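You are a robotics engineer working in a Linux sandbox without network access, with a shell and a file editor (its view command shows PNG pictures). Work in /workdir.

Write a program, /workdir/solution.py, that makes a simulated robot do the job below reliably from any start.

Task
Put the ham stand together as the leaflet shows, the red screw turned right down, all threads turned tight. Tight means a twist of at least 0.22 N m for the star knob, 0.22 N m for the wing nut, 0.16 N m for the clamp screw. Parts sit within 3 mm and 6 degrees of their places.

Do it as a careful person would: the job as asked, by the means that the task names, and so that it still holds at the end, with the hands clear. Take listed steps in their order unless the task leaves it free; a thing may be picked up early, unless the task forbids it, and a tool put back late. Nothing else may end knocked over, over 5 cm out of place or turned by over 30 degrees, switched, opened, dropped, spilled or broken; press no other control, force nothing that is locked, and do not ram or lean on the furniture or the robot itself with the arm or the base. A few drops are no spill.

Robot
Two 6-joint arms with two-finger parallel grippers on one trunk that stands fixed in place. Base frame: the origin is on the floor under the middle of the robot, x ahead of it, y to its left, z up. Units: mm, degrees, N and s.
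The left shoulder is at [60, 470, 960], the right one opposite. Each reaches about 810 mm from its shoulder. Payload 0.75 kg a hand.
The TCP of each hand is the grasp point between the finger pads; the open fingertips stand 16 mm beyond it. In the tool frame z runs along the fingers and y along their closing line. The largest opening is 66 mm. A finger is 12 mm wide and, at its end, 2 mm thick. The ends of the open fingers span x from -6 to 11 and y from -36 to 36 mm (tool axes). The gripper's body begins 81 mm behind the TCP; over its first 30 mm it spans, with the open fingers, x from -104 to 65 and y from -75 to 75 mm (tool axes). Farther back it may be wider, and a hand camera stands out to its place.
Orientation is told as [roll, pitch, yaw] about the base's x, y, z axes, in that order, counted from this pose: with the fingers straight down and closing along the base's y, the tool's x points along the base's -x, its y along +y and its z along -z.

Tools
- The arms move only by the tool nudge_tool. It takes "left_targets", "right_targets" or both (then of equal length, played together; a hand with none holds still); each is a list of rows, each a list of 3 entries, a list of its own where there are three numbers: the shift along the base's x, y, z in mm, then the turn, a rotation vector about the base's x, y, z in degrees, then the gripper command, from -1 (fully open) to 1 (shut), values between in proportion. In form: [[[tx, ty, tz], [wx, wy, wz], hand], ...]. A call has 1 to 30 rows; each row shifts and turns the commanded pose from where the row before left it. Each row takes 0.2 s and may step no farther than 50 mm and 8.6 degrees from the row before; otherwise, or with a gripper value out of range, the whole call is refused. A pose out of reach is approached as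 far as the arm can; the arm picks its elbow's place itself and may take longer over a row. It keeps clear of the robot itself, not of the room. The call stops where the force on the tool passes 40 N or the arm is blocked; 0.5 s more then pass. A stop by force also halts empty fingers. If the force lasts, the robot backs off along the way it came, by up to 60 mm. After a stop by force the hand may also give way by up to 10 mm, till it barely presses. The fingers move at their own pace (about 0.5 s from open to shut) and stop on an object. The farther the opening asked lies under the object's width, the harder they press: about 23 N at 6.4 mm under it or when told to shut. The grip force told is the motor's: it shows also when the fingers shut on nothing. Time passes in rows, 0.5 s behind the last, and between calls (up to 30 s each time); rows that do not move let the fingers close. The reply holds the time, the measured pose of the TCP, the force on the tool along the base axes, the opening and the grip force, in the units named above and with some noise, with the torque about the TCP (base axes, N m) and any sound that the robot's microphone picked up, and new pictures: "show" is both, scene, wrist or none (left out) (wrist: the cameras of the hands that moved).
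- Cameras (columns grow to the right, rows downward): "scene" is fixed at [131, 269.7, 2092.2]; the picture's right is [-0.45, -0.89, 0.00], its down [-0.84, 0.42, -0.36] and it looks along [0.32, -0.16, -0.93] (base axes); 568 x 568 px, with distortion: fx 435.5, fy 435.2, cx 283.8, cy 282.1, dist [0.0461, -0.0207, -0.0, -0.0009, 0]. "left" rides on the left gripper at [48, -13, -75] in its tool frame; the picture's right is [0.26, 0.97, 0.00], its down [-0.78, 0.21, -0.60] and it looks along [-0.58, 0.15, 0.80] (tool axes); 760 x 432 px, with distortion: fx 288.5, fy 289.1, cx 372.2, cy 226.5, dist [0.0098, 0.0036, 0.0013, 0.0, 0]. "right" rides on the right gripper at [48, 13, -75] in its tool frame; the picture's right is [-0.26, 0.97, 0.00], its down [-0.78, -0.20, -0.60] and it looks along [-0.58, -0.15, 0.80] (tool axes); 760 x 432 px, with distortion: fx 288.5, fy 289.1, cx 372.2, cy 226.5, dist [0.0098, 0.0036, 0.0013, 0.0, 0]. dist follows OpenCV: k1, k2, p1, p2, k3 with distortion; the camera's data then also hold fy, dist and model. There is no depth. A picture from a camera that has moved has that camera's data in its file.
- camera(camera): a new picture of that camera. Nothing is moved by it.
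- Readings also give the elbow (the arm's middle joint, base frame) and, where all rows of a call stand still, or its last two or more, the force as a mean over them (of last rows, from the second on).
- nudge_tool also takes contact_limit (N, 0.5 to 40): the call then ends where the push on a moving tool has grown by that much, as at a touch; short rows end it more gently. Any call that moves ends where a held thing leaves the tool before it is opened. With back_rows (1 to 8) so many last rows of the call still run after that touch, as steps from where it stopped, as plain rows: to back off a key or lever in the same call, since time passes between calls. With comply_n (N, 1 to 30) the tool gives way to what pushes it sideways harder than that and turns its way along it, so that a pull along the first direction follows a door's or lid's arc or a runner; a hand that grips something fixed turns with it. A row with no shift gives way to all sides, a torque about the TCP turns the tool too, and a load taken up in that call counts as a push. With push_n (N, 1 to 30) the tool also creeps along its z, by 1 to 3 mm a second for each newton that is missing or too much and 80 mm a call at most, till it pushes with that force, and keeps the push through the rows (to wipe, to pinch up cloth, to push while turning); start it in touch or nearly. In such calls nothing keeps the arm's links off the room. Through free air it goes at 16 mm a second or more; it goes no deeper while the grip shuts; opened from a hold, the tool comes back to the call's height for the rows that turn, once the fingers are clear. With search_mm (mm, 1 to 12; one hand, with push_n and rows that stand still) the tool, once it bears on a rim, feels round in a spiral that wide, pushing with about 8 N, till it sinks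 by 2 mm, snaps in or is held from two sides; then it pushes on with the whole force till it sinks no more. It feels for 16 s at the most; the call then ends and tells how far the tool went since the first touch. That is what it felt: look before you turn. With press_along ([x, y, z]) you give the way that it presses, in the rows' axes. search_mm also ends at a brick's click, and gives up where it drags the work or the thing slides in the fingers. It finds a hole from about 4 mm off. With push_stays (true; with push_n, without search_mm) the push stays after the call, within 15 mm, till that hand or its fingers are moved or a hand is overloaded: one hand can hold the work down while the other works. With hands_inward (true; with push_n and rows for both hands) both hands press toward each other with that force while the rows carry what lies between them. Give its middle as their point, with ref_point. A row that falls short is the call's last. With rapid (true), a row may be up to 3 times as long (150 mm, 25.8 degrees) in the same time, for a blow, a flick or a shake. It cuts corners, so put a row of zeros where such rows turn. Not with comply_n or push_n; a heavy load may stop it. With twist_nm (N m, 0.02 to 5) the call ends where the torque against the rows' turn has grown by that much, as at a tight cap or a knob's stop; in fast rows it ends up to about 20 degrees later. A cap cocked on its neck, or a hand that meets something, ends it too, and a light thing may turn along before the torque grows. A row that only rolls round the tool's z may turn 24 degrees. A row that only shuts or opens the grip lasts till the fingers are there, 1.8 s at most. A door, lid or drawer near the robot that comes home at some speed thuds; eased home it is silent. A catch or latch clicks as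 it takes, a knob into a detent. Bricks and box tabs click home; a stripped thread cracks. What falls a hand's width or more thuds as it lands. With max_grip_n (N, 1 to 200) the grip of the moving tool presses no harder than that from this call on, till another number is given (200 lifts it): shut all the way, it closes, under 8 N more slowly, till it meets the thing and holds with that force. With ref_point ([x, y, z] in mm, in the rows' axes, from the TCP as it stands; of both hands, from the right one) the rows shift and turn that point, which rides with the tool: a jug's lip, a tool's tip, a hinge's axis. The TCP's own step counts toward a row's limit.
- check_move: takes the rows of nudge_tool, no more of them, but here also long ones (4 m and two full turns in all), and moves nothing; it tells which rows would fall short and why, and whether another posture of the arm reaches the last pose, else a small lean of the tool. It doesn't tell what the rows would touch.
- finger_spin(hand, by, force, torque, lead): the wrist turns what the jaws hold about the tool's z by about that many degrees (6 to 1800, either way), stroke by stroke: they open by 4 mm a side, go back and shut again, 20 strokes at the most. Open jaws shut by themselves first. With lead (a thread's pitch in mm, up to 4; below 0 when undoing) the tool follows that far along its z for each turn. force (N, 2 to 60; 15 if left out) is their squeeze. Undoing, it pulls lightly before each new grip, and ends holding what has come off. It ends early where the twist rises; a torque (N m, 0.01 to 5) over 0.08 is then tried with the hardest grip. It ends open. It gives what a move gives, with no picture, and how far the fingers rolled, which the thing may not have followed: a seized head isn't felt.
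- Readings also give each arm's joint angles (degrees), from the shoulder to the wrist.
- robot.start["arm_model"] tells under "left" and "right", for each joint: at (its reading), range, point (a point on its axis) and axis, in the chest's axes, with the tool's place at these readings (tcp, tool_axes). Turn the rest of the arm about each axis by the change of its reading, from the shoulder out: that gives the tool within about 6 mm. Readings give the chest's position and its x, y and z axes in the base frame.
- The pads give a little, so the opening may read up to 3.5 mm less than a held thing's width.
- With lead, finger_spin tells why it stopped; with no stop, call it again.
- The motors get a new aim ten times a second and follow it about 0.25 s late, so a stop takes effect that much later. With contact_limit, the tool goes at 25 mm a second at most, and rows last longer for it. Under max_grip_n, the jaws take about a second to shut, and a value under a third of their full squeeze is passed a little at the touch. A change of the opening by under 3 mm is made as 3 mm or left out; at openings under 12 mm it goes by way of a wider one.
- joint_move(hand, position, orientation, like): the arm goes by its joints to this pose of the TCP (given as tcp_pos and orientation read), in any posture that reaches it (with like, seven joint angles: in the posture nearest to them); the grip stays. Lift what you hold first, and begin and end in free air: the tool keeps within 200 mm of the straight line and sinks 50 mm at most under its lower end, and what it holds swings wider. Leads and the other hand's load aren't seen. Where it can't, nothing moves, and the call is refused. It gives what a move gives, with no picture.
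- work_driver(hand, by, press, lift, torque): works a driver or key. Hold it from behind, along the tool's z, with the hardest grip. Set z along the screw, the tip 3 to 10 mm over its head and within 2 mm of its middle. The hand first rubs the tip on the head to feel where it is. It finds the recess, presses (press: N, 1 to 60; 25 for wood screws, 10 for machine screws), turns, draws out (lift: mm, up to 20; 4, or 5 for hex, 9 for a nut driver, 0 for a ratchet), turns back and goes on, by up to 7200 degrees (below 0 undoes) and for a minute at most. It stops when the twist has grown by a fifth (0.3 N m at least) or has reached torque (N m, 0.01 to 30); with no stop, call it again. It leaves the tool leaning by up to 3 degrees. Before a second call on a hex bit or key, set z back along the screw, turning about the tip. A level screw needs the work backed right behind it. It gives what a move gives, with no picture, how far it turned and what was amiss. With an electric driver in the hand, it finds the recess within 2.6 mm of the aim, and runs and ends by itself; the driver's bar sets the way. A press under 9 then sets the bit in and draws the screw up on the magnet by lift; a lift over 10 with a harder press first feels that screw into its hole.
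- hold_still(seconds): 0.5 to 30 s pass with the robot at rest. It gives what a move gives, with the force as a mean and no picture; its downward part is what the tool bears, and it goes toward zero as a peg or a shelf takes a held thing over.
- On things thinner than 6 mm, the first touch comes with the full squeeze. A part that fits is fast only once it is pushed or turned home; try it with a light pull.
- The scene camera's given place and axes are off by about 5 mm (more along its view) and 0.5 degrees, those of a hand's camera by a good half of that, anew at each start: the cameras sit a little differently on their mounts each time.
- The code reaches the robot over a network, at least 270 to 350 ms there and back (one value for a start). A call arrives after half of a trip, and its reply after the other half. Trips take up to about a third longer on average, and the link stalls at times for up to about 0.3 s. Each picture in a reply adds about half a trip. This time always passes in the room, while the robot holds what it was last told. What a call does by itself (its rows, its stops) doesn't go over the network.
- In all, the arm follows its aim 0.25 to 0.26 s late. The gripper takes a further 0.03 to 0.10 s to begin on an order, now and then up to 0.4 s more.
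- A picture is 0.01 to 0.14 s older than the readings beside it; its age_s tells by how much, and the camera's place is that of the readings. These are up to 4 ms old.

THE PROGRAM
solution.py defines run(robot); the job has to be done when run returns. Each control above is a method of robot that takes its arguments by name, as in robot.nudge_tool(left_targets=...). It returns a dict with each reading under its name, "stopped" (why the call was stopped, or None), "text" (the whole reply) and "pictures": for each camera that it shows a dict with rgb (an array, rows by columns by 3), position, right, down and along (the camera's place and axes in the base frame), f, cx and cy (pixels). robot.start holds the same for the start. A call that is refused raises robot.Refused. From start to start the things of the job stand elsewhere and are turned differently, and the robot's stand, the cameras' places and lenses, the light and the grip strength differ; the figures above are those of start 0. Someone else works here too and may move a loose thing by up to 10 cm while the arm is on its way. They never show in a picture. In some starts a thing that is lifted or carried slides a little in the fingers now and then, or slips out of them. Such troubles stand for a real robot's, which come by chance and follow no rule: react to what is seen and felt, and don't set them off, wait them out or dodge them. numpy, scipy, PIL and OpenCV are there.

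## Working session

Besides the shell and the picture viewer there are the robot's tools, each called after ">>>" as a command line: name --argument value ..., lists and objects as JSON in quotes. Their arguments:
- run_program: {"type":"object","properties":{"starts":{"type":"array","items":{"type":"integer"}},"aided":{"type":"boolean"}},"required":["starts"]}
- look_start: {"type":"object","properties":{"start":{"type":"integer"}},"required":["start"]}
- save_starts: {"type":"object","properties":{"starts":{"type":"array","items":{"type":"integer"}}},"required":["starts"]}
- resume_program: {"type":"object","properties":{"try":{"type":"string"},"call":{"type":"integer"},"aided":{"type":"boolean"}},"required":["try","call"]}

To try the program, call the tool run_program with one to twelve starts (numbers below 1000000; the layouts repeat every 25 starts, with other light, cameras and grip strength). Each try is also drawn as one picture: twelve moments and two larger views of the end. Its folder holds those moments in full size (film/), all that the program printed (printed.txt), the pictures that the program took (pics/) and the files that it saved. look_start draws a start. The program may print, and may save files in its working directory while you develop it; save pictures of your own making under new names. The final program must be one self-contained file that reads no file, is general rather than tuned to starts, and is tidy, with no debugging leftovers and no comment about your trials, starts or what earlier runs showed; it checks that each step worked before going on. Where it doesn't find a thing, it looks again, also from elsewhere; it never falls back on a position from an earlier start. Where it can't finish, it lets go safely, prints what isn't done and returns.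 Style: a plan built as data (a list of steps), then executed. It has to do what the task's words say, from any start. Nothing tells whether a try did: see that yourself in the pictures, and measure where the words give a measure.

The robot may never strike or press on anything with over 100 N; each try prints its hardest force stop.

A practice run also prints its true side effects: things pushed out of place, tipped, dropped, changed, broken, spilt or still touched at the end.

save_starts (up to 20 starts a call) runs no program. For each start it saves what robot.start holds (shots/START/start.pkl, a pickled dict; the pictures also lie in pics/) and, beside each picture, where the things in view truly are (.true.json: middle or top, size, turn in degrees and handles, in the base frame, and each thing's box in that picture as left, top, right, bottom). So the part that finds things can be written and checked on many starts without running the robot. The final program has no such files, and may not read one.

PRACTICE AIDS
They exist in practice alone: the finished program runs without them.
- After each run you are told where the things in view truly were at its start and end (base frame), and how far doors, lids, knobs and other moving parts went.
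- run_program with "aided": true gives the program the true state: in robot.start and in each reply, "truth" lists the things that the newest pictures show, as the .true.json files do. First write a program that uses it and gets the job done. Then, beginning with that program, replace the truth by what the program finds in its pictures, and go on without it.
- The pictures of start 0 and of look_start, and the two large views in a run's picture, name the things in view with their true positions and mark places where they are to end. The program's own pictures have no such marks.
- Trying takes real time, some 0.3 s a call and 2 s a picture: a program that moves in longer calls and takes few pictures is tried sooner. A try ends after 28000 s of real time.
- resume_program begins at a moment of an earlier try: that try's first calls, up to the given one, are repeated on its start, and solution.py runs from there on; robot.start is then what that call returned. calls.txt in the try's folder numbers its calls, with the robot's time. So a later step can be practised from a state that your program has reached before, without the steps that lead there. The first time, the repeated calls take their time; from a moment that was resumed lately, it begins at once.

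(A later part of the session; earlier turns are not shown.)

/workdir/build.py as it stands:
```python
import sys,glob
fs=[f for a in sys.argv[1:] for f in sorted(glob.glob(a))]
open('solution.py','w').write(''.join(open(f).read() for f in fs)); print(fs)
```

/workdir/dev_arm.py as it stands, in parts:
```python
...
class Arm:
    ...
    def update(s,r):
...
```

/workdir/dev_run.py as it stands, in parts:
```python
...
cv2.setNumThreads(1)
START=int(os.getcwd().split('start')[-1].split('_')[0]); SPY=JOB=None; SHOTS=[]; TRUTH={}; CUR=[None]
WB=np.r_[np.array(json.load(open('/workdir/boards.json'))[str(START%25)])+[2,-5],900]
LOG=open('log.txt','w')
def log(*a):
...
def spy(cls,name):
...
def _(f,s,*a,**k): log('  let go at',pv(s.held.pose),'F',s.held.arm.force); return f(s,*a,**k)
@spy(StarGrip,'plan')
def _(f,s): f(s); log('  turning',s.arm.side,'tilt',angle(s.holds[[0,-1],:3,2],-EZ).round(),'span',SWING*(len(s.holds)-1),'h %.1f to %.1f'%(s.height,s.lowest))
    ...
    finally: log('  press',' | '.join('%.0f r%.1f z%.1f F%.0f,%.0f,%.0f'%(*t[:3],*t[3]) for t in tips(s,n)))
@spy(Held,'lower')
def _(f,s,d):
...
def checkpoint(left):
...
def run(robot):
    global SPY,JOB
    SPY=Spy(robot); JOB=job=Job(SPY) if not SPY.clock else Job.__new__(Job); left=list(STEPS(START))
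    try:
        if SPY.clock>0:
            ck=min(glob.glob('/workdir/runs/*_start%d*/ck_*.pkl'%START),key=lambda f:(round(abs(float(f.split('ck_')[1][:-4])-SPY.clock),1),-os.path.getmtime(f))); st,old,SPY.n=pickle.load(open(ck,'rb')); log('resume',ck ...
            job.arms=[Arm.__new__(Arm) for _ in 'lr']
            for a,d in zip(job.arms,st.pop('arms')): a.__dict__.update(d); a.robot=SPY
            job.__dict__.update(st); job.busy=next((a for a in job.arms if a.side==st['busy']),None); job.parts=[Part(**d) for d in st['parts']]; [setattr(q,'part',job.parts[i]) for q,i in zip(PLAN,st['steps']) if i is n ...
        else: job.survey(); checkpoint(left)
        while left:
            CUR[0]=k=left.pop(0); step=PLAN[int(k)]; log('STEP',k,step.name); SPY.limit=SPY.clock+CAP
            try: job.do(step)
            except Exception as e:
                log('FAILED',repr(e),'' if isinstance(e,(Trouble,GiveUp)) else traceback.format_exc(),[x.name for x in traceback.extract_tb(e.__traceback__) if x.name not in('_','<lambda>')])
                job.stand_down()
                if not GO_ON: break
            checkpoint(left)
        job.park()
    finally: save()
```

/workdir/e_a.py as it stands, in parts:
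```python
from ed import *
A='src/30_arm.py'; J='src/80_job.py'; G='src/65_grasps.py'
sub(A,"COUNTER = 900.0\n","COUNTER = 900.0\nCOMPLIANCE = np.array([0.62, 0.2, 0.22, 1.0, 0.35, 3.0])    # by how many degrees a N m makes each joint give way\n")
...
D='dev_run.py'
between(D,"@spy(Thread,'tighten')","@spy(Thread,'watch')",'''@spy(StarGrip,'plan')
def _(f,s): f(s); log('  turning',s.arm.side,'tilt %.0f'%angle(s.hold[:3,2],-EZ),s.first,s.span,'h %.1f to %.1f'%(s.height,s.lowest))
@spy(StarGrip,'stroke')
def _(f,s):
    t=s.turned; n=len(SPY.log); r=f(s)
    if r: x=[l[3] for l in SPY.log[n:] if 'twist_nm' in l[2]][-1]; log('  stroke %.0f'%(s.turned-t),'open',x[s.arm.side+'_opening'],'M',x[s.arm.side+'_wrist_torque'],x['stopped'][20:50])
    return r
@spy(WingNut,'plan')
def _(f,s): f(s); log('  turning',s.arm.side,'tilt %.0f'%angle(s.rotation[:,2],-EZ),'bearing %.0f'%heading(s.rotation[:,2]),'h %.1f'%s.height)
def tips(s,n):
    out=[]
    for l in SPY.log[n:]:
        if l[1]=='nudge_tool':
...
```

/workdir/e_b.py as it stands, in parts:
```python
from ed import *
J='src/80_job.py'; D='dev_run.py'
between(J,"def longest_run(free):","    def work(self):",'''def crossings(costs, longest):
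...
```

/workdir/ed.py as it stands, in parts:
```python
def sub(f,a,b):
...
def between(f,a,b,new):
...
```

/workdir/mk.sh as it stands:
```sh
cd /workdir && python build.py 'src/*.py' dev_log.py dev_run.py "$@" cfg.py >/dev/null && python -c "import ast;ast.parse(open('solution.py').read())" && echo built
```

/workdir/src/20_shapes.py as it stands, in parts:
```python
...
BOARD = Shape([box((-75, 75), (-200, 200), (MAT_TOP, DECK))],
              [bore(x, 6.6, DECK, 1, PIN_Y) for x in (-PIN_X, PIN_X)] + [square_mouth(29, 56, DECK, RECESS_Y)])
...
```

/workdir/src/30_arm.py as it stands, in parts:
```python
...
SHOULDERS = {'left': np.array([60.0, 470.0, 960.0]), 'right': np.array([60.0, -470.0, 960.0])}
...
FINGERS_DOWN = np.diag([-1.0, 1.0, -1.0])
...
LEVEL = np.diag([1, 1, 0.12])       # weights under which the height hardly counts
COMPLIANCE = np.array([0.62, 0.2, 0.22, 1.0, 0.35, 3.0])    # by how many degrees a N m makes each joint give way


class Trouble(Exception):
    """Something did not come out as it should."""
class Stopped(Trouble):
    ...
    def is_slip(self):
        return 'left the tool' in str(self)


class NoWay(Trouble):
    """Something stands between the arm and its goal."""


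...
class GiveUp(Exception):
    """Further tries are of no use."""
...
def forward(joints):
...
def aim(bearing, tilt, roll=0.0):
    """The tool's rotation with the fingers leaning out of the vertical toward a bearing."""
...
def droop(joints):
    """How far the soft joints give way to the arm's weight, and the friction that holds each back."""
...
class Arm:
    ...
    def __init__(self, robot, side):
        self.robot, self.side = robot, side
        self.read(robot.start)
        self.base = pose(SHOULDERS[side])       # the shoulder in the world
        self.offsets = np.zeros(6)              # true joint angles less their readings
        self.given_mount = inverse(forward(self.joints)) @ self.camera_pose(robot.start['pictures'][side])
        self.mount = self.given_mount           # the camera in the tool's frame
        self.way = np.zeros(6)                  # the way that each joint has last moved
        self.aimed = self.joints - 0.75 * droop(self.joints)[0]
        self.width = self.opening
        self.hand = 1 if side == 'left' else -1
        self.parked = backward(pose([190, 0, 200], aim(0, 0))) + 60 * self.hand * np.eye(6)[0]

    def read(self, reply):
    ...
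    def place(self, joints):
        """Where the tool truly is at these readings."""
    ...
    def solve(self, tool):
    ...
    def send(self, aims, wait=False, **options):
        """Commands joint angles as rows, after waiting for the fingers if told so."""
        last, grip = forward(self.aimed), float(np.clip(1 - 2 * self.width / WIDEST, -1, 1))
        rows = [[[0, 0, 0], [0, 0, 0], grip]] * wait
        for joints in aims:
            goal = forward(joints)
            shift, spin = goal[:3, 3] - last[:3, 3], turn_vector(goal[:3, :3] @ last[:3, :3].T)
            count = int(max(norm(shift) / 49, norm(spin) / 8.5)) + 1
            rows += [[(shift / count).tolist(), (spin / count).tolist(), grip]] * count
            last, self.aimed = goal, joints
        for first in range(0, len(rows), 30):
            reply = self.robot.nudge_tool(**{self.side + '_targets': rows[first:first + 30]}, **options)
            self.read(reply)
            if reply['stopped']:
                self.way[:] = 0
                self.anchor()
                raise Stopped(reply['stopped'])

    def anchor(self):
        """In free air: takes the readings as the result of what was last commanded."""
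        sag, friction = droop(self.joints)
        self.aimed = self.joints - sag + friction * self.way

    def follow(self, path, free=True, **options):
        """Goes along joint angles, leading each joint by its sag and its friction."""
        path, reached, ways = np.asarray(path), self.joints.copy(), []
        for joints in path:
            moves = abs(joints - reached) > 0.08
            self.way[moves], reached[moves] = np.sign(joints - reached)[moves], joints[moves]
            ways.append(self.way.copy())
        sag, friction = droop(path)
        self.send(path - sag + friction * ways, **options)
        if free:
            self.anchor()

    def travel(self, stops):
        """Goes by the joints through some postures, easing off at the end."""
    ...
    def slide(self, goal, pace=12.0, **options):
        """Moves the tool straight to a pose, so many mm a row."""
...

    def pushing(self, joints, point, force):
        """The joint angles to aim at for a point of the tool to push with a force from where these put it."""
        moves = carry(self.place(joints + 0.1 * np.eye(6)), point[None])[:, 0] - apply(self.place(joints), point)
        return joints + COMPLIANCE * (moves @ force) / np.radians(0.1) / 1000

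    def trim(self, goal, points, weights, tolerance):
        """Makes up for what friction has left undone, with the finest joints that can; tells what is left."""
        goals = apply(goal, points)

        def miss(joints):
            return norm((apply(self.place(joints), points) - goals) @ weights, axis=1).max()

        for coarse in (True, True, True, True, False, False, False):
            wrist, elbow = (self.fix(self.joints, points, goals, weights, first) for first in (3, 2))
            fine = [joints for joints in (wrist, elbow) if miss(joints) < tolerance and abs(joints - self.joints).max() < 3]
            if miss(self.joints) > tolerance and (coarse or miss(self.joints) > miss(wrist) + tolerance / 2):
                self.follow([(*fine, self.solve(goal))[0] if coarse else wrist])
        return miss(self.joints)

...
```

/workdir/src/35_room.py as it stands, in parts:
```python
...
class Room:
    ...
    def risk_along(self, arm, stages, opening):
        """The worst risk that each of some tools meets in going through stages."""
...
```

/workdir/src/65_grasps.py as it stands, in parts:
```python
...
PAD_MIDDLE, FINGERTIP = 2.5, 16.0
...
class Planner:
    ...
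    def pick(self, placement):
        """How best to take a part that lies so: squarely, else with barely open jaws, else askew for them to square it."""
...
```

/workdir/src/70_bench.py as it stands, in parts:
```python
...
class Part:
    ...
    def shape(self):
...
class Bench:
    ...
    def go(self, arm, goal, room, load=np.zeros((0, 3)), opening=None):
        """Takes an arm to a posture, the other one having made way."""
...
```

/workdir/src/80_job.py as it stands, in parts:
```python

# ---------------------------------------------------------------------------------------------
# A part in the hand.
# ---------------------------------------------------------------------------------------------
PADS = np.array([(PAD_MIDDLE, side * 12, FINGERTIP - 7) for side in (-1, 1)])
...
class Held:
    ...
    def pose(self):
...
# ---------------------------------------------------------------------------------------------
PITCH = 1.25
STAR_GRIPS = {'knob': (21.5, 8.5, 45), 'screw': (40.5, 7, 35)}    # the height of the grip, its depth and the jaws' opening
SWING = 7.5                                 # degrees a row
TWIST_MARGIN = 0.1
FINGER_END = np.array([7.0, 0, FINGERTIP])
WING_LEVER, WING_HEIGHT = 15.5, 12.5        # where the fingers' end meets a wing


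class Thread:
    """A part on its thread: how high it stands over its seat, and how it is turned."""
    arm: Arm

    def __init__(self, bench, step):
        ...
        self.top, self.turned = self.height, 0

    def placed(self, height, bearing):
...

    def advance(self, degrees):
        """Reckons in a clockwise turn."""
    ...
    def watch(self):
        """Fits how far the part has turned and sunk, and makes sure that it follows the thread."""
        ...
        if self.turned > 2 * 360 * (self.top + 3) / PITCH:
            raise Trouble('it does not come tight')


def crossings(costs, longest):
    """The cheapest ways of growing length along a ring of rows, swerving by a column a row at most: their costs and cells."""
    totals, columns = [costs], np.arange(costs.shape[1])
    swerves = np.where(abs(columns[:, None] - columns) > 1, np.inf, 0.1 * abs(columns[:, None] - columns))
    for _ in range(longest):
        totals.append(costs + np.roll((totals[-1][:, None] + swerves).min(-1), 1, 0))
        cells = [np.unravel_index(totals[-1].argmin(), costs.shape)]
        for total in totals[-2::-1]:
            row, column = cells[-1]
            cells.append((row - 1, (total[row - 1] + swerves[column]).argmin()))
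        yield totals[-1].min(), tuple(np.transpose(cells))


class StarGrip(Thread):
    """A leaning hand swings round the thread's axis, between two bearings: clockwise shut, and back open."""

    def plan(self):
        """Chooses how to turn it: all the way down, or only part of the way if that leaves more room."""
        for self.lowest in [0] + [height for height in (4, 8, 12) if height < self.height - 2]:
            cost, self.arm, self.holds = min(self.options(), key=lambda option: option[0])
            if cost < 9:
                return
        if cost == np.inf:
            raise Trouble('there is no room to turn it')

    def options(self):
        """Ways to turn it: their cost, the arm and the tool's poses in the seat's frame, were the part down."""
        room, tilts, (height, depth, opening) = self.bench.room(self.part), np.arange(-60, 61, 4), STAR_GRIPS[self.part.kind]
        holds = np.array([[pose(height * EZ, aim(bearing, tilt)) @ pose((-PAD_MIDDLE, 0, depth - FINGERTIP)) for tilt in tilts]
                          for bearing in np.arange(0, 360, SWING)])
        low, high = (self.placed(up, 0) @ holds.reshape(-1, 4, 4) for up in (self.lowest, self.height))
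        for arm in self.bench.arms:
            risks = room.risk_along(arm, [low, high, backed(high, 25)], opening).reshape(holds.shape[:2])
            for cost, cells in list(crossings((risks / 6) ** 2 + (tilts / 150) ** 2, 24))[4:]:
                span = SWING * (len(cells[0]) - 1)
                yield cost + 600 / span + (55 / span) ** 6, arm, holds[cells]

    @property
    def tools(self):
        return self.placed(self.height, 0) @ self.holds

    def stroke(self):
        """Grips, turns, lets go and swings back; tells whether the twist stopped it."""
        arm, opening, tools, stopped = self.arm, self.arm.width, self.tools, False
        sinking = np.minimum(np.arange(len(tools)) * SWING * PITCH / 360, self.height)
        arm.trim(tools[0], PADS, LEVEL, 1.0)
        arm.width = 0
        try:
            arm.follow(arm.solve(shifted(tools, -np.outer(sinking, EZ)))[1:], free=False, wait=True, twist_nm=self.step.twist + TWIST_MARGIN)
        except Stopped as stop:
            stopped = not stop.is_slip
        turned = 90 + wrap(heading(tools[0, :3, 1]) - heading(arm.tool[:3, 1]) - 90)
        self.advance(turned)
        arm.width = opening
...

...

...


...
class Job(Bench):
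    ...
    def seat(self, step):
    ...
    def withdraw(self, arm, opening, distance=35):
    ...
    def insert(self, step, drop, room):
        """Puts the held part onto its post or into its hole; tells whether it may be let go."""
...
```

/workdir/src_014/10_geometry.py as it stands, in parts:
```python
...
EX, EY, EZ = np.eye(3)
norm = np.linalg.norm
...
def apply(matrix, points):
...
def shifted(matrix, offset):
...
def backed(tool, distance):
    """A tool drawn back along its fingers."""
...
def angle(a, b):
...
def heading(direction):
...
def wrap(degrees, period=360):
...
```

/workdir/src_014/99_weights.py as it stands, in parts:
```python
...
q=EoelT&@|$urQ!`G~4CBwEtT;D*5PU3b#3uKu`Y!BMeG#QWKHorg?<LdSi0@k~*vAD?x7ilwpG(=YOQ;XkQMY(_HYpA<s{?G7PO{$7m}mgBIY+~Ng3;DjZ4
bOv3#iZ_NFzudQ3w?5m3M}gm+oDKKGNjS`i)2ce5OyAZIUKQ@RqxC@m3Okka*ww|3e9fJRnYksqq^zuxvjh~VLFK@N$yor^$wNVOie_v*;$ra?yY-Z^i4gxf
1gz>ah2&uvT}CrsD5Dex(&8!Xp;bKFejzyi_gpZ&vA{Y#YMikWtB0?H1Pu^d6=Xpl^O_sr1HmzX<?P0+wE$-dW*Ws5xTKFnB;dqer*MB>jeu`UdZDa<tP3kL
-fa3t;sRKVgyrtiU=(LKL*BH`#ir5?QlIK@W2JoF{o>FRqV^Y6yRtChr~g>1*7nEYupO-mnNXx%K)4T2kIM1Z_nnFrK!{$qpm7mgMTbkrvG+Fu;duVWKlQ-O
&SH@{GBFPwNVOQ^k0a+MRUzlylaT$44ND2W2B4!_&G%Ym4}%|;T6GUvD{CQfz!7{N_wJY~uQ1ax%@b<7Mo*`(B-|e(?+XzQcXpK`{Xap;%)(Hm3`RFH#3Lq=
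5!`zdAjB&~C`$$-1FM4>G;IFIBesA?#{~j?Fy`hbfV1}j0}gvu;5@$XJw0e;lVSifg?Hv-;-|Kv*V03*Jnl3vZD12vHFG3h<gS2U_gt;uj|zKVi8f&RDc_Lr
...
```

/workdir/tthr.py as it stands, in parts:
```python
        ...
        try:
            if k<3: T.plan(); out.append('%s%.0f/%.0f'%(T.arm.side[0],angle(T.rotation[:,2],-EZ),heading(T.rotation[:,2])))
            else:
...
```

```bash
cd /workdir && cat ed.py
cat > e_fork.py <<'E'
from ed import *
f='src/80_job.py'
between(f,"PITCH = 1.25\n","class Thread:",'''PITCH = 1.25
STAR_GRIPS = {'knob': (21.5, 8.5, 45), 'screw': (40.5, 7, 35)}    # the height of the grip, its depth and the jaws' opening
SWING, GENTLE_SWING = 7.5, 1.5      # degrees a row
TWIST_MARGIN = 1.35
FORK_ROLL, FORK_LIFT = 115, 23      # how far the fingers roll to either side, and how far they rise to pass over the wings
WING_LEAD = 38                      # by how many degrees the wings run ahead of the fingers


''')
sub(f,'''    """A part on its thread: how high it stands over its seat, and how it is turned."""
    arm: Arm
''','''    """A part on its thread: how high it stands over its seat, how it is turned, and the strokes that take it home."""
    arm: Arm
    opening: float
    lowest = 0      # how far down the planned strokes can take it
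''')
sub(f,'''            raise Trouble('it does not come tight')
''','''            raise Trouble('it does not come tight')

    def twist(self, path, **options):
        """Turns the hand along some postures; tells whether the twist stopped it."""
        try:
            self.arm.follow(path, free=False, twist_nm=TWIST_MARGIN * self.step.twist, **options)
        except Stopped as stop:
            return stop.is_twist
        return False

    def work(self):
        """Strokes as far down as planned; tells whether the part is home and its twist has stopped the hand twice running."""
        stops = 0
        for count in itertools.count():
            if count % 5 == 0 or stops:
                self.watch()
            if stops >= 2 and self.height < 2.5:
                return True
            if self.height < self.lowest:
                return False
            if stops >= 6:
                raise Trouble('it does not turn down')
            stops = (stops + 1) * self.stroke(gently=stops > 0)

    def tighten(self):
        tight = False
        while not tight:
            start = self.plan()
            self.bench.go(self.arm, self.arm.solve(backed(start, 25)), self.bench.room(), opening=self.opening)
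            try:
                self.arm.slide(start, 8)
                tight = self.work()
            finally:
                self.bench.withdraw(self.arm, self.opening, 25)
''')
between(f,"class StarGrip(Thread):","# ---------------------------------------------------------------------------------------------\n# Carrying out a step.",'''class StarGrip(Thread):
    """A leaning hand swings round the thread's axis, between two bearings: clockwise shut, and back open."""

    def plan(self):
        """Chooses how to turn it: all the way down, or only part of the way if that leaves more room; tells where to begin."""
        for self.lowest in [0] + [height for height in (4, 8, 12) if height < self.height - 2]:
            cost, self.arm, self.holds = min(self.options(), key=lambda option: option[0])
            if cost < 9:
                break
        if cost == np.inf:
            raise Trouble('there is no room to turn it')
        return self.tools[0]

    def options(self):
        """Ways to turn it: their cost, the arm and the tool's poses in the seat's frame, were the part down."""
        room, tilts, (height, depth, self.opening) = self.bench.room(self.part), np.arange(-60, 61, 4), STAR_GRIPS[self.part.kind]
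        holds = np.array([[pose(height * EZ, aim(bearing, tilt)) @ pose((-PAD_MIDDLE, 0, depth - FINGERTIP)) for tilt in tilts]
                          for bearing in np.arange(0, 360, SWING)])
        low, high = (self.placed(up, 0) @ holds.reshape(-1, 4, 4) for up in (self.lowest, self.height))
        for arm in self.bench.arms:
            risks = room.risk_along(arm, [low, high, backed(high, 25)], self.opening).reshape(holds.shape[:2])
            for cost, cells in list(crossings((risks / 6) ** 2 + (tilts / 150) ** 2, 24))[4:]:
                span = SWING * (len(cells[0]) - 1)
                yield cost + 600 / span + (55 / span) ** 6, arm, holds[cells]

    @property
    def tools(self):
        return self.placed(self.height, 0) @ self.holds

    def stroke(self, gently):
        """Grips, turns, lets go and swings back; tells whether the twist stopped it."""
        arm, tools = self.arm, self.tools
        sinking = np.minimum(np.arange(len(tools)) * SWING * PITCH / 360, self.height)
        path = arm.solve(shifted(tools, -np.outer(sinking, EZ)))
        if gently:
            path = np.linspace(path[:-1], path[1:], round(SWING / GENTLE_SWING), endpoint=False, axis=1).reshape(-1, 6)[:30]
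        arm.trim(tools[0], PADS, LEVEL, 1.0)
        arm.width = 0
        stopped = self.twist(path[1:], wait=True)
        turned = 90 + wrap(heading(tools[0, :3, 1]) - heading(arm.tool[:3, 1]) - 90)
        self.advance(turned)
        arm.width = self.opening
        arm.follow(arm.solve(self.tools[:max(round(turned / SWING), 1)][::-1]), wait=True)
        return stopped


class WingNut(Thread):
    """The parted fingers straddle the hub and roll, driving the wings before them."""
    opening = 25

    def plan(self):
        """Chooses the arm, and how its hand leans; tells where to begin."""
        room, options = self.bench.room(self.part), []
        bearings, tilts = np.array(list(itertools.product(range(-100, 101, 10), range(0, 43, 3)))).T
        for self.arm in self.bench.arms:
            self.lean = aim(bearings, tilts)
            stages = [self.arm.place(self.posture(roll, lift))
                      for roll in np.linspace(-FORK_ROLL, FORK_ROLL, 9) for lift in (-self.height, FORK_LIFT)]
            risks = room.risk_along(self.arm, stages, self.opening) + (tilts / 12) ** 2
            options.append((risks.min(), self.arm, self.lean[risks.argmin()]))
        risk, self.arm, self.lean = min(options, key=lambda option: option[0])
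        if risk == np.inf:
            raise Trouble('there is no room to turn it')
        return self.arm.place(self.posture(0, FORK_LIFT))

    def posture(self, roll, lift=0.0):
        """The joint angles that put the fingertips beside the hub, the lower one clear of the foot at any roll."""
        tool, fingers = np.zeros(self.lean.shape[:-2] + (4, 4)), self.lean[..., 2]
        height = self.height + lift + 6.5 + 13 * norm(fingers[..., :2], axis=-1, keepdims=True)
        tool[..., :3, :3], tool[..., :3, 3], tool[..., 3, 3] = self.lean, self.seat[:3, 3] + height * EZ - (FINGERTIP - 3) * fingers, 1
        return self.arm.solve(tool) * (1, 1, 1, 1, 1, 0) + np.multiply.outer(roll, np.eye(6)[5])

    def stroke(self, gently):
        """Sets the fingers between the wings, rolls and rises again; tells whether the twist stopped it."""
        arm, rolls = self.arm, np.arange(-FORK_ROLL, FORK_ROLL + 1, 3 if gently or self.height < 2 else 8.2)
        across = wrap(heading(arm.place(self.posture(rolls))[:, :3, 1].T) - self.yaw - 90, 180)
        rolls = rolls[np.argmax(abs(across) < 15):]
        arm.travel([self.posture(rolls[0], FORK_LIFT)])
        arm.slide(arm.place(self.posture(rolls[0])), 7)
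        arm.trim(arm.place(self.posture(rolls[0])), PADS, np.diag([1, 1, 0.7]), 1.3)
        stopped = self.twist(arm.joints * (1, 1, 1, 1, 1, 0) + np.outer(rolls[1:], np.eye(6)[5]))
        self.advance(max(arm.joints[5] - rolls[0] - 90 + WING_LEAD, 0))
        self.yaw = heading(arm.tool[:3, 1]) - WING_LEAD
        arm.follow([self.posture(arm.joints[5] - back, FORK_LIFT * share) for back, share in ((15, 0), (23, 0.4), (31, 0.8), (39, 1))])
        return stopped


''')
sub('src/30_arm.py','''        return 'left the tool' in str(self)
''','''        return 'left the tool' in str(self)

    @property
    def is_twist(self):
        return 'torque grew' in str(self)
''')
between('src/30_arm.py',"    def pushing(","    def trim(","")
sub('src/30_arm.py',"COMPLIANCE = np.array([0.62, 0.2, 0.22, 1.0, 0.35, 3.0])    # by how many degrees a N m makes each joint give way\n","")
f='dev_run.py'
between(f,"@spy(StarGrip,'plan')","@spy(Held,'lower')",'''@spy(Thread,'tighten')
def _(f,s): checkpoint([CUR[0]]+LEFT[0]); f(s)
@spy(StarGrip,'plan')
def _(f,s): r=f(s); log('  turning',s.arm.side,'tilt',angle(s.holds[[0,-1],:3,2],-EZ).round(),'span',SWING*(len(s.holds)-1),'h %.1f to %.1f'%(s.height,s.lowest)); return r
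@spy(Thread,'twist')
def _(f,s,path,**k):
    n=len(SPY.log); T=s.arm.tool; r=f(s,path,**k); x=SPY.log[-1][3]; a=s.arm; M=a.torque@-a.tool[:3,2]; p=lambda T:(apply(T,(0,0,13))-s.seat[:3,3]-s.height*EZ).round(1)
    if r or M>.17 or x['stopped'] or s.part.kind=='nut': log('  stroke',len(path),'to %.0f'%a.joints[5],'open',a.opening,'M %.2f'%M,'F',a.force,p(T),p(a.tool),(x['stopped'] or '')[8:50])
    return r
@spy(WingNut,'plan')
def _(f,s): r=f(s); log('  turning',s.arm.side,'tilt %.0f'%angle(s.lean[:,2],-EZ),'bearing %.0f'%heading(s.lean[:,2]),'h %.1f'%s.height); return r
''')
sub(f,"CUR=[None]\n","CUR=[None]; LEFT=[[]]\n")
sub(f,"CUR[0]=k=left.pop(0);","CUR[0]=k=left.pop(0); LEFT[0]=left;")
E
python e_fork.py && sed -i 's/T.rotation/T.lean/g' tthr.py && OPENBLAS_NUM_THREADS=1 python tthr.py all 1,2 2>&1 | tail -26
```

```text
def sub(f,a,b):
    f='/workdir/src/'+f+'.py' if '.' not in f else f; s=open(f).read(); assert s.count(a)==1,(f,s.count(a),a); open(f,'w').write(s.replace(a,b))
def between(f,a,b,new):
    f='/workdir/src/'+f+'.py' if '.' not in f else f; s=open(f).read(); assert s.count(a)==1,(f,s.count(a),a); i=s.index(a); j=s.index(b,i) if b else len(s); open(f,'w').write(s[:i]+new+s[j:])
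0 [523   0] r15/50 |r0/0 1s
1 [473   0] r6/20 |r0/0 0s
2 [423 100] r12/30 |r0/0 0s
3 [473  50] r9/50 |r0/0 0s
4 [423 -50] r0/0 |r0/0 0s
5 [423 100] r12/60 |r0/0 1s
6 [423 100] r12/60 |r0/0 0s
7 [573  50] r33/60 |r12/50 0s
8 [473   0] r6/20 |r0/0 0s
9 [423   0] r0/0 |r0/0 0s
10 [473 100] r18/60 |r3/40 0s
11 [373 100] r3/40 |r0/0 1s
12 [473   0] r6/50 |r0/0 0s
13 [523 -50] r9/20 |r0/0 0s
14 [423 100] r12/30 |r0/0 0s
15 [423 100] r9/40 |r0/0 0s
16 [523 -50] r9/40 |r0/0 0s
17 [423  50] r3/30 |r0/0 0s
18 [473   0] r6/50 |r0/0 0s
19 [373 200] l3/-60 |l0/0 0s
20 [423  50] r3/30 |r0/0 0s
21 [523   0] r12/40 |r0/0 0s
22 [523  50] r24/70 |r6/30 0s
23 [473   0] r3/20 |r0/0 0s
24 [423 100] r12/50 |r0/0 0s
```

```bash
cd /workdir && cat > cfg.py <<'E'
GO_ON=True; CAP=600
def STEPS(s): return [0,1,2]
PROBED=[]
@spy(Thread,'twist')
def _(f,s,path,**k):
    r=f(s,path,**k)
    if r and CUR[0]==1:
        PROBED.append(1)
        if len(PROBED)==2:
            a=s.arm; q=a.joints.copy(); out=[]
            for d in range(-10,50,2):
                a.follow([q+d*np.eye(6)[5]],free=False); M=a.torque@-a.tool[:3,2]; out.append('%.1f:%.2f/%.0f'%(a.joints[5]-q[5],M,a.opening))
                if M>1.0: break
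            log('  probe',' '.join(out)); a.follow([q-10*np.eye(6)[5]],free=False)
    return r
@spy(WingNut,'plan')
def _(f,s):
    r=f(s)
    if CUR[0]==2: s.lean=aim(45,33); return s.arm.place(s.posture(0,FORK_LIFT))
    return r
E
sh mk.sh; tail -2 train5.log
```

```text
built
12000 [0.6609 0.0408] [0.2332 0.0148] 3280
14000 [0.6474 0.0405] [0.2373 0.0141] 3759
```

>>> resume_program --try "016_start8" --call 126 --aided true

```text
start 8: the program ran to its end; ended at 1400 s after 491 calls; force stops 2, the hardest at 41 N; side effects: none; picture: runs/019_start8/film.png
truly, at the start (base frame, mm): column foot ring middle [408.0, 270.0, 913.0], turned -90.0 degrees; turned column middle [626.0, 359.0, 940.0], turned -56.0 degrees; spacer sleeve middle [631.0, 283.0, 915.0], turned 132.0 degrees; steady pin middle [543.0, -270.0, 946.0], turned -90.0 degrees; column foot ring middle [607.0, 489.0, 905.0], turned 104.0 degrees; turned column middle [666.0, 99.0, 940.0], turned 91.0 degrees; spacer sleeve middle [430.0, 497.0, 923.0], turned -103.0 degrees; steady pin middle [543.0, -325.0, 946.0], turned -90.0 degrees; notched yoke middle [476.0, 305.0, 922.0], turned -90.0 degrees; clamp bar middle [476.0, 470.0, 921.0], turned -90.0 degrees; cradle foot middle [471.0, -310.0, 929.0], turned -90.0 degrees; ham cradle middle [516.0, -501.0, 936.0], turned 116.0 degrees; drip dish middle [376.0, -433.0, 917.0], turned 85.0 degrees; star knob middle [548.0, 539.0, 921.0], turned 131.0 degrees; wing nut middle [356.0, -332.0, 908.0], turned 145.0 degrees; star knob middle [486.0, 579.0, 913.0], turned -62.0 degrees
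truly, at the end (base frame, mm): column foot ring middle [409.0, 276.0, 913.0], turned -90.0 degrees; turned column middle [626.0, 359.0, 940.0], turned -56.0 degrees; spacer sleeve middle [631.0, 283.0, 915.0], turned 132.0 degrees; steady pin middle [544.0, -265.0, 946.0], turned -90.0 degrees; column foot ring middle [607.0, 489.0, 905.0], turned 104.0 degrees; turned column middle [666.0, 99.0, 940.0], turned 91.0 degrees; spacer sleeve middle [432.0, 502.0, 923.0], turned -103.0 degrees; steady pin middle [544.0, -320.0, 946.0], turned -90.0 degrees; notched yoke middle [477.0, 310.0, 922.0], turned -90.0 degrees; clamp bar middle [478.0, 475.0, 921.0], turned -90.0 degrees; cradle foot middle [475.0, -138.0, 947.0], turned 180.0 degrees; ham cradle middle [517.0, -496.0, 936.0], turned 116.0 degrees; drip dish middle [377.0, -427.0, 917.0], turned 85.0 degrees; star knob middle [550.0, 544.0, 921.0], turned 131.0 degrees; wing nut middle [431.0, -139.0, 955.0], turned 70.0 degrees; star knob middle [486.0, 579.0, 913.0], turned -62.0 degrees
[427 938]    ! near wing nut: its thread does not take
[473 1010]    ! stopped in row 4 (right hand): the held thing left the tool; the commanded pose is now the measured one {} slide deliver
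[473 1010]    ! near wing nut: stopped in row 4 (right hand): the held thing left the tool; the commanded pose is now the measured one
[475 1012]    ! near wing nut: the part has slipped out of the fingers
[610 1382]    ! stopped in row 1 (right hand): the force on the tool passed its limit at 41 N (the readings are from after the stop); the commanded pose is now the measured one {} trim stroke
[613 1386]    ! near wing nut: stopped in row 1 (right hand): the force on the tool passed its limit at 41 N (the readings are from after the stop); the commanded pose is now the measured one
[614 1389] FAILED GiveUp('DEV time cap')  ['run', 'do', 'confirm', 'looks_at', 'look_at', 'look', 'f']
```

```bash
cd /workdir && cut -c1-210 runs/019_start8/log.txt | grep -v "locate"; cat v2.py
```

```text
[126 280] resume /workdir/runs/016_start8/ck_279.7.pkl
[126 280] STEP 1 far wing nut
[130 287]   board [ 0.  -0.3 -0.7] yaw -0.04
[135 308]   pick right at [-124. -221.    8.] cost 18.4 pinch 1 tilt 6 hold (2.5 14.5 5.0|-0 127 -127)
[150 326]   hold v4 open 9.6/10.0 shift(tool) [ 0.1 -0.1  0. ] [ 0.  0. -0.] 0.58/0.83 truth+0.4-0.9-0.1 tilt 94/95
[152 331]   hold v5 open 9.6/10.0 shift(tool) [ 0.1 -0.2  0.1] [0. 0. 0.] 0.63/0.81 truth+1.1-1.3+0.0 tilt 30/32
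[152 331]   put down (-73.8 -270.2 13.2|27 22 78) fall 0.00 cost 16.8
[154 335]   let go at (-72.1 -267.6 12.1|27 22 78) F [-1.9 -2.5  3.1]
[161 349]   pick right at [ -73. -268.   17.] cost 7.2 pinch 0 tilt 8 hold (4.1 0.0 18.6|-0 -173 -0)
[180 372]   hold v8 open 14.8/16.0 shift(tool) [-0.5 -0.1 -0.3] [-0. -0.  0.] 0.64/0.79 truth-40.4-63.3-37.0 tilt 89/1
[182 376]   hold v9 open 14.8/16.0 shift(tool) [ 0.2 -0.   0.1] [ 0.  0. -0.] 0.56/0.78 truth-161.5-184.8-79.5 tilt 89/0
[182 376]   board [-0.5 -0.3 -0.5] yaw 0.13
[190 388]   enter True calls 8 tilt 7 off (0.2 -1.0 -4.2|0 -1 0) F [5.1 3.4 2.7]
[191 388]   hold v10 open 14.8/16.0 shift(tool) [-0.1  0.1 -0.1] [ 0.  0. -0.] 0.57/0.73 truth-159.9-187.0-49.9 tilt 89/0
[192 390]   let go at (42.7 -145.3 47.9|0 -0 -131) F [6.5 4.4 3.1]
[199 401]   confirm v12 True 0.66/0.78 (-0.6 -0.3 7.8|1 -2 -131) truth-160.9-186.7-49.8 tilt 89/0
[200 403] CHECKPOINT next [1] cpu 13 mem 281
[200 403]   turning right tilt 6 bearing 20 h 7.8
[203 411]   thread v13 z 7.8->6.5 yaw -131->-135 0.48/0.73 truth-0.9+0.3+1.5 tilt 0/0
[208 422]   stroke 17 to 114 open 25.20 M 0.11 F [4.5 4.3 2.3] [-0.5 -0.5  9. ] [-1.4 -1.7 12.2] 
[215 443]   stroke 28 to 115 open 25.20 M 0.05 F [-4.  -1.6 -2.7] [0.7 0.4 8.8] [-2.  -0.6  8.7] 
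[221 464]   stroke 28 to 115 open 25.20 M 0.11 F [-6.5 -4.5 -3.3] [ 0.3 -0.3  9.6] [ 0.1 -3.4 18.7] 
[227 485]   stroke 28 to 114 open 25.50 M 0.10 F [-0.1 -0.2  0. ] [-0.5 -0.2  8.5] [ 2.6 -3.7 17.1] 
[233 505]   stroke 28 to 115 open 25.20 M 0.08 F [0.6 0.7 0.3] [ 0.1 -0.3  8.5] [-1.3 -1.  10.9] 
[235 507]   thread v14 z 3.7->5.1 yaw -29->147 0.64/0.79 truth-160.9-186.7-47.1 tilt 89/0
[240 526]   stroke 28 to 114 open 24.90 M 0.12 F [-4.8 -6.1 -2.3] [-0.1  0.3  8.6] [ 2.1 -2.   5.5] 
[246 546]   stroke 28 to 114 open 24.60 M 0.08 F [-1.8 -1.8 -1.8] [-0.4  0.5  6.4] [-0.6 -2.1 10.6] 
[252 567]   stroke 28 to 114 open 25.20 M 0.12 F [-1.4 -1.9 -0.6] [-0.  -0.2  6.8] [ 2.  -3.4 15.2] 
[261 591]   stroke 28 to 114 open 25.20 M 0.10 F [-1.5 -2.9  0. ] [ 0.4  0.1 13.1] [ 2.  -3.9 14. ] 
[269 614]   stroke 28 to 114 open 24.40 M 0.04 F [-3.5 -2.3 -1.6] [ 0.4 -0.6  7.1] [-4.1  0.5  9.7] 
[271 615]   thread v15 z 2.0->2.1 yaw -29->149 0.45/0.78 truth-160.9-186.7-44.2 tilt 89/0
[276 634]   stroke 28 to 114 open 24.90 M 0.09 F [-3.  -3.1 -2.7] [-0.8  0.6  7.2] [-4.  -0.6 10.4] 
[287 670]   stroke 76 to 113 open 25.20 M 0.11 F [-3.6 -2.3 -0.6] [ 0.4  0.5 10.7] [ 3.  -3.9  9.2] 
[297 700]   stroke 76 to 40 open 25.50 M 0.01 F [-3.5 -2.9 -2.8] [-0.6 -0.3  9. ] [ 0.3 -2.3 14.2] in row 23 (right hand): the torque grew by
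[299 702]   thread v16 z 0.6->0.0 yaw 45->-130 0.39/0.65 truth-0.9+0.3+1.0 tilt 0/0
[307 718]   stroke 48 to 37 open 24.60 M 0.18 F [-2.2 -2.2 -1.4] [-1.5  0.5 10. ] [-1.3 -2.6  8.2] in row 25 (right hand): the torque grew by
[325 739]   probe -9.7:-0.06/25 -8.2:0.06/25 -6.1:0.05/25 -4.2:0.06/25 -1.8:0.08/25 -0.0:0.04/25 1.9:0.09/25 3.7:0.36/23 5.0:0.54/23 6.9:0.61/23 8.7:0.67/23 10.7:0.73/23 12.6:0.73/23 14.9:0.78/23 16.4:0.86/23 1
[328 743]   thread v17 z 0.0->1.9 yaw 57->-152 0.32/0.74 truth+0.1+0.3-0.9 tilt 0/0
[332 748] CHECKPOINT next [2] cpu 15 mem 282
[332 748] STEP 2 near wing nut
[336 758]   board [-0.5  0.5 -0.6] yaw -0.01
[340 769]   pick right at [-117. -332.    8.] cost 16.5 pinch 1 tilt 47 hold (8.4 14.6 5.0|-30 -110 110)
[352 784]   hold v22 open 9.6/10.0 shift(tool) [-1.3 -0.6  0.9] [ 0. 19. -0.] 0.62/0.83 truth+0.3+0.5+2.1 tilt 92/96
[354 788]   hold v23 open 9.6/10.0 shift(tool) [-0.2  0.6 -1.7] [ -0. -19.   0.] 0.65/0.74 truth+1.0+0.3+1.0 tilt 29/32
[356 791]   hold v24 open 9.6/10.0 shift(tool) [ 0.3 -0.   0.1] [ 0.  0. -0.] 0.69/0.78 truth+1.0-0.3+0.8 tilt 29/32
[356 791]   put down (-73.9 -270.4 13.2|34 12 97) fall 0.00 cost 14.5
[358 795]   let go at (-74.2 -270.3 11.2|34 13 97) F [-1.6 -1.1  4.7]
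[365 809]   pick right at [ -77. -268.   18.] cost 5.0 pinch 0 tilt 0 hold (2.5 0.0 19.0|0 180 0)
[373 820]   hold v27 open 14.8/16.0 shift(tool) [-0.3  0.1 -0.1] [ 0. -0.  0.] 0.67/0.77 truth-0.1+0.0+0.3 tilt 0/1
[375 823]   hold v28 open 14.8/16.0 shift(tool) [ 0.2 -0.1  0.1] [-0.  0.  0.] 0.70/0.71 truth+0.8-0.9+0.5 tilt 1/1
[375 823]   board [-0.5  0.1 -0.5] yaw 0.03
[384 835]   enter True calls 9 tilt 0 off (0.2 0.1 -4.1|0 -1 1) F [2.  1.5 5.1]
[385 835]   hold v29 open 14.8/16.0 shift(tool) [0.4 0.1 0.3] [-0. -3.  3.] 0.63/0.77 truth+0.3-0.5-0.0 tilt 0/4
[386 839]   let go at (-44.9 -145.5 48.0|-4 -3 -131) F [-4.4 -3.5 -2.7]
[393 849]   confirm v31 True 0.73/0.83 (-0.2 -0.1 7.2|1 1 47) truth+0.4-0.2+0.4 tilt 0/0
[394 851] CHECKPOINT next [2] cpu 24 mem 290
[394 851]   turning right tilt 0 bearing 0 h 7.2
[397 858]   thread v32 z 7.2->7.4 yaw 47->43 0.67/0.80 truth+0.4-0.2+0.1 tilt 0/0
[400 867]   stroke 17 to 113 open 25.20 M 0.13 F [-1.4 -0.7  3.4] [-0.2 -0.9 12.8] [-4.3  1.9  8.3] 
[406 887]   stroke 28 to 114 open 23.50 M 0.11 F [-1.3 -1.2  2.9] [-0.  -0.  12.7] [ 2.2 -2.1  9.4] 
[412 910]   stroke 28 to 114 open 23.80 M 0.28 F [ -2.5 -13.1   6.5] [-0.3 -0.9 13.4] [ 16.4 -20.9  14. ] 
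[422 932]   stroke 28 to -48 open 24.10 M -0.08 F [-2.  -0.1  1.2] [-0.6 -0.1 10.6] [-4.2 -2.7  4. ] in row 11 (right hand): the torque grew by
[427 938]    ! near wing nut: its thread does not take
[434 955]   pick right at [ -43. -140.   57.] cost 6.7 pinch 0 tilt 4 hold (2.5 0.0 19.0|0 180 0)
[447 970]   hold v37 open 14.8/16.0 shift(tool) [ 0.3 -0.1  0.2] [-0. -0.  0.] 0.58/0.72 truth+0.7-0.8+0.0 tilt 3/4
[449 974]   hold v38 open 14.8/16.0 shift(tool) [0.3 0.1 0.2] [-0.  0. -0.] 0.57/0.69 truth+0.6-0.4+0.1 tilt 4/2
[449 974]   board [-0.4 -0.6 -0.4] yaw -0.03
[471 1008]   enter False calls 22 tilt 3 off (-0.8 0.6 2.4|-2 -1 -2) F [ 3.7  1.1 -0.5]
[473 1010]    ! stopped in row 4 (right hand): the held thing left the tool; the commanded pose is now the measured one {} slide deliver
[473 1010]    ! near wing nut: stopped in row 4 (right hand): the held thing left the tool; the commanded pose is now the measured one
[475 1012]   hold v39 open 0.0/16.0 shift(tool) [0. 0. 0.] [0. 0. 0.] 0.45/0.76 truth-1.3-0.9-37.3 tilt 2/4
[475 1012]    ! near wing nut: the part has slipped out of the fingers
[479 1019]   confirm v41 True 0.59/0.70 (0.2 1.3 12.1|-0 -1 -30) truth+1.5+0.6+0.4 tilt 2/0
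[480 1021] CHECKPOINT next [2] cpu 28 mem 295
[480 1021]   turning right tilt 9 bearing 100 h 12.1
[483 1027]   thread v42 z 12.1->13.9 yaw -30->-30 0.77/0.87 truth+1.5+0.6-1.3 tilt 2/0
[491 1047]   stroke 28 to 114 open 25.20 M 0.06 F [-0.1 -4.6  0.4] [ 0.2 -0.2 14.7] [ 7.  -4.9 18. ] 
[497 1069]   stroke 28 to 115 open 24.90 M 0.02 F [ 1.6 -0.1  1.3] [-0.7 -0.2 12.3] [ 6.3 -5.  14.7] 
[503 1089]   stroke 28 to 114 open 24.90 M 0.03 F [0.  0.8 0.6] [-0.1  0.2 11.9] [-2.7  1.4  7.8] 
[509 1109]   stroke 28 to 115 open 24.90 M 0.02 F [ 0.  -0.8  0.4] [-0.6  0.4 12.4] [ 1.9  2.5 15.3] 
[519 1134]   stroke 28 to 114 open 24.90 M 0.04 F [2.8 1.5 0.1] [-0.1  1.  14.6] [ 1.   3.4 16. ] 
[521 1137]   thread v43 z 10.8->10.8 yaw -33->-33 0.18/0.57 truth+0.5+5.6-6.2 tilt 0/0
[525 1155]   stroke 28 to 114 open 24.90 M 0.07 F [-0.1  0.2 -0.3] [ 0.  -0.6 14.2] [ 0.4 -2.1 10.6] 
[533 1178]   stroke 28 to 114 open 24.90 M 0.09 F [-0.7 -1.3  0. ] [ 0.9 -0.  13.3] [ 2.2  2.6 16.8] 
[538 1197]   stroke 28 to 114 open 24.90 M 0.08 F [0.4 0.1 0.2] [ 0.3  0.6 12.8] [-0.2 -0.4  8.2] 
[548 1222]   stroke 28 to 113 open 24.90 M 0.02 F [-2.2 -1.3  0.3] [ 0.   0.7 14.3] [ 3.8 -0.6 16.4] 
[553 1241]   stroke 28 to 115 open 24.90 M 0.04 F [-1.3 -2.  -0.1] [ 0.7 -0.  14.6] [-1.2 -0.1 11.2] 
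[555 1243]   thread v44 z 7.7->7.7 yaw -33->-33 0.15/0.65 truth+0.5+5.6-3.2 tilt 0/0
[561 1263]   stroke 28 to 114 open 24.90 M 0.05 F [-1.9 -1.8 -0.4] [ 0.5 -0.4 12.9] [ 3.  -0.1 16.6] 
[570 1287]   stroke 28 to 115 open 24.90 M 0.03 F [1.8 1.7 0.3] [-0.6  0.3 13.6] [ 1.1  1.6 14.3] 
[575 1307]   stroke 28 to 114 open 24.90 M 0.06 F [-0.1  0.2  0.2] [-1.1  0.4 13.5] [-6.4  3.9  7.8] 
[587 1330]   stroke 28 to -87 open 24.40 M -0.10 F [0.5 1.5 2.1] [ 1.1  2.5 23.2] [ 7.1 -2.5 25.1] in row 8 (right hand): the force on the to
[594 1345]   stroke 28 to 115 open 24.90 M 0.05 F [-1.6 -1.3 -0.1] [ 0.1 -0.7 13.6] [-6.6  3.9  9.1] 
[596 1347]   thread v45 z 5.3->5.7 yaw -34->84 0.23/0.70 truth+1.5+4.6-1.2 tilt 0/0
[604 1366]   stroke 22 to 114 open 26.40 M 0.23 F [ -5.5 -11.7  -1.6] [-0.2 -0.3 14.2] [  6.7 -15.8   9. ] 
[610 1382]    ! stopped in row 1 (right hand): the force on the tool passed its limit at 41 N (the readings are from after the stop); the commanded pose is now the measured one {} trim stroke
[613 1386]    ! near wing nut: stopped in row 1 (right hand): the force on the tool passed its limit at 41 N (the readings are from after the stop); the commanded pose is now the measured one
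[614 1389] FAILED GiveUp('DEV time cap')  ['run', 'do', 'confirm', 'looks_at', 'look_at', 'look', 'f']
[617 1400] CHECKPOINT next [] cpu 30 mem 295
from label import *
ims=[]; mode=os.environ.get('M','f')
for spec in sys.argv[1:]:
    r,ns=spec.split(':'); run=r if 'start' in r else '%03d_start%s'%(int(r.split('.')[0]),r.split('.')[1]); R=rec(run)
    for n in eval('[%s]'%ns):
        v=shot(run,R,n); d=v.shot; items=[(PARTS[f[0]],f[1]) for f in d['fits']][-1:]; kind=PLAN[d['step']].kind if d['step'] is not None else None
        c=apply(items[0][1],items[0][0].middle) if items else apply(v.tool,[0,0,10]); z=float(os.environ.get('Z',1.5)); sz=(380/z,300/z)
        for it in ([items] if mode=='f' else [[],items] if mode=='b' else [[]]): im=draw(v,it,c,sz,z,1.15); cv2.putText(im,'%s %d %s'%(r,n,d['tag'][:18]),(3,14),0,.5,(255,255,0)); ims.append(im)
        if mode=='n':
            L=cv2.resize(np.argmax([v.labels[l] for l in LABELS[:-1]],0).astype(np.uint8),(760,432),interpolation=0); L[v.covered>0]=128; v.rgb=show(v.rgb,L); ims.append(draw(v,items,c,sz,z,1))
sheet(ims,4)
```

```bash
cd /workdir
cat > e_bias.py <<'E'
from ed import *
f='src/30_arm.py'
sub(f,'''        self.aimed = self.joints - 0.75 * droop(self.joints)[0]
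''','''        self.aimed = self.joints - 0.75 * droop(self.joints)[0]     # the commanded pose
        self.bias = np.zeros(6)                 # what the joints need beyond their reckoned sag and friction
''')
sub(f,'''                self.way[:] = 0
                self.anchor()
                raise Stopped''','''                self.way[:], self.bias[:], self.aimed = 0, 0, self.joints - droop(self.joints)[0]
                raise Stopped''')
sub(f,'''        self.aimed = self.joints - sag + friction * self.way
''','''        self.bias = self.aimed - (self.joints - sag + friction * self.way)

    def restate(self):
        """In free air: commands the pose outright, since rows tell only changes and a stop leaves it unsure."""
        goal = forward(self.aimed)
        orientation = Rotation.from_matrix(goal[:3, :3] @ FINGERS_DOWN).as_euler('xyz', degrees=True)
        self.read(self.robot.joint_move(hand=self.side, position=(goal[:3, 3] + SHOULDERS[self.side]).tolist(),
                                        orientation=orientation.tolist(), like=np.insert(self.aimed, 2, 0).tolist()))
''')
sub(f,"self.send(path - sag + friction * ways, **options)","self.send(path - sag + friction * ways + self.bias, **options)")
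sub('dev_run.py',"a.__dict__.update(d); a.robot=SPY","a.bias=np.zeros(6); a.__dict__.update(d); a.robot=SPY")
E
python e_bias.py; cat > cfg.py <<'E'
GO_ON=False; CAP=600
def STEPS(s): return [0,1,2]
@spy(Thread,'tighten')
def _(f,s):
    st=s.plan(); a=s.arm; s.bench.go(a,a.solve(backed(st,25)),s.bench.room(),opening=25)
    def rep(t): log(t,'q',a.joints.round(2),'tcp',a.tool[:3,3].round(1),'bias',a.bias.round(2))
    def rolls():
        q=a.joints.copy()
        for r in (-115,115,-115): a.follow([np.r_[q[:5],x] for x in np.linspace(a.joints[5],r,29)[1:]],free=False); rep('roll')
    rep('start'); rolls(); a.restate(); rep('restate'); log(SPY.log[-1][3]['text'][:400]); a.anchor(); rolls()
    a.aimed=np.r_[a.aimed[:5],115]; a.restate(); rep('jm roll');a.aimed=np.r_[a.aimed[:5],-115]; a.restate(); rep('jm roll')
    for d in ([0,0,30],[0,0,-30],[-60,0,30],[0,-80,0],[60,80,-30]):
        a.slide(shifted(a.tool,d)); rep('slide')
    rolls()
    z=forward(a.aimed)[:3,2]
    a.read(SPY.nudge_tool(right_targets=[[[0,0,0],(z*23).tolist(),0.24]]*10)); rep('fast')
    raise GiveUp('done')
E
sh mk.sh
```

```text
built
```

>>> resume_program --try "019_start8" --call 200 --aided true

```text
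start 8: the program ran to its end; ended at 516 s after 29 calls; force stops 0; side effects: none; picture: runs/020_start8/film.png
truly, at the start (base frame, mm): column foot ring middle [408.0, 270.0, 913.0], turned -90.0 degrees; turned column middle [626.0, 359.0, 940.0], turned -56.0 degrees; spacer sleeve middle [631.0, 283.0, 915.0], turned 132.0 degrees; steady pin middle [543.0, -270.0, 946.0], turned -90.0 degrees; column foot ring middle [607.0, 489.0, 905.0], turned 104.0 degrees; turned column middle [666.0, 99.0, 940.0], turned 91.0 degrees; spacer sleeve middle [430.0, 497.0, 923.0], turned -103.0 degrees; steady pin middle [543.0, -325.0, 946.0], turned -90.0 degrees; notched yoke middle [476.0, 305.0, 922.0], turned -90.0 degrees; clamp bar middle [476.0, 470.0, 921.0], turned -90.0 degrees; cradle foot middle [471.0, -310.0, 929.0], turned -90.0 degrees; ham cradle middle [516.0, -501.0, 936.0], turned 116.0 degrees; drip dish middle [376.0, -433.0, 917.0], turned 85.0 degrees; star knob middle [548.0, 539.0, 921.0], turned 131.0 degrees; wing nut middle [356.0, -332.0, 908.0], turned 145.0 degrees; star knob middle [486.0, 579.0, 913.0], turned -62.0 degrees
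truly, at the end (base frame, mm): column foot ring middle [408.0, 270.0, 913.0], turned -90.0 degrees; turned column middle [626.0, 359.0, 940.0], turned -56.0 degrees; spacer sleeve middle [631.0, 283.0, 915.0], turned 132.0 degrees; steady pin middle [543.0, -270.0, 946.0], turned -90.0 degrees; column foot ring middle [607.0, 489.0, 905.0], turned 104.0 degrees; turned column middle [666.0, 99.0, 940.0], turned 91.0 degrees; spacer sleeve middle [430.0, 497.0, 923.0], turned -103.0 degrees; steady pin middle [543.0, -325.0, 946.0], turned -90.0 degrees; notched yoke middle [476.0, 305.0, 922.0], turned -90.0 degrees; clamp bar middle [476.0, 470.0, 921.0], turned -90.0 degrees; cradle foot middle [472.0, -144.0, 947.0], turned 180.0 degrees; ham cradle middle [516.0, -501.0, 936.0], turned 116.0 degrees; drip dish middle [376.0, -433.0, 917.0], turned 85.0 degrees; star knob middle [548.0, 539.0, 921.0], turned 131.0 degrees; wing nut middle [356.0, -332.0, 908.0], turned 145.0 degrees; star knob middle [486.0, 579.0, 913.0], turned -62.0 degrees
[227 506] FAILED GiveUp('done')  ['run', 'do']
```

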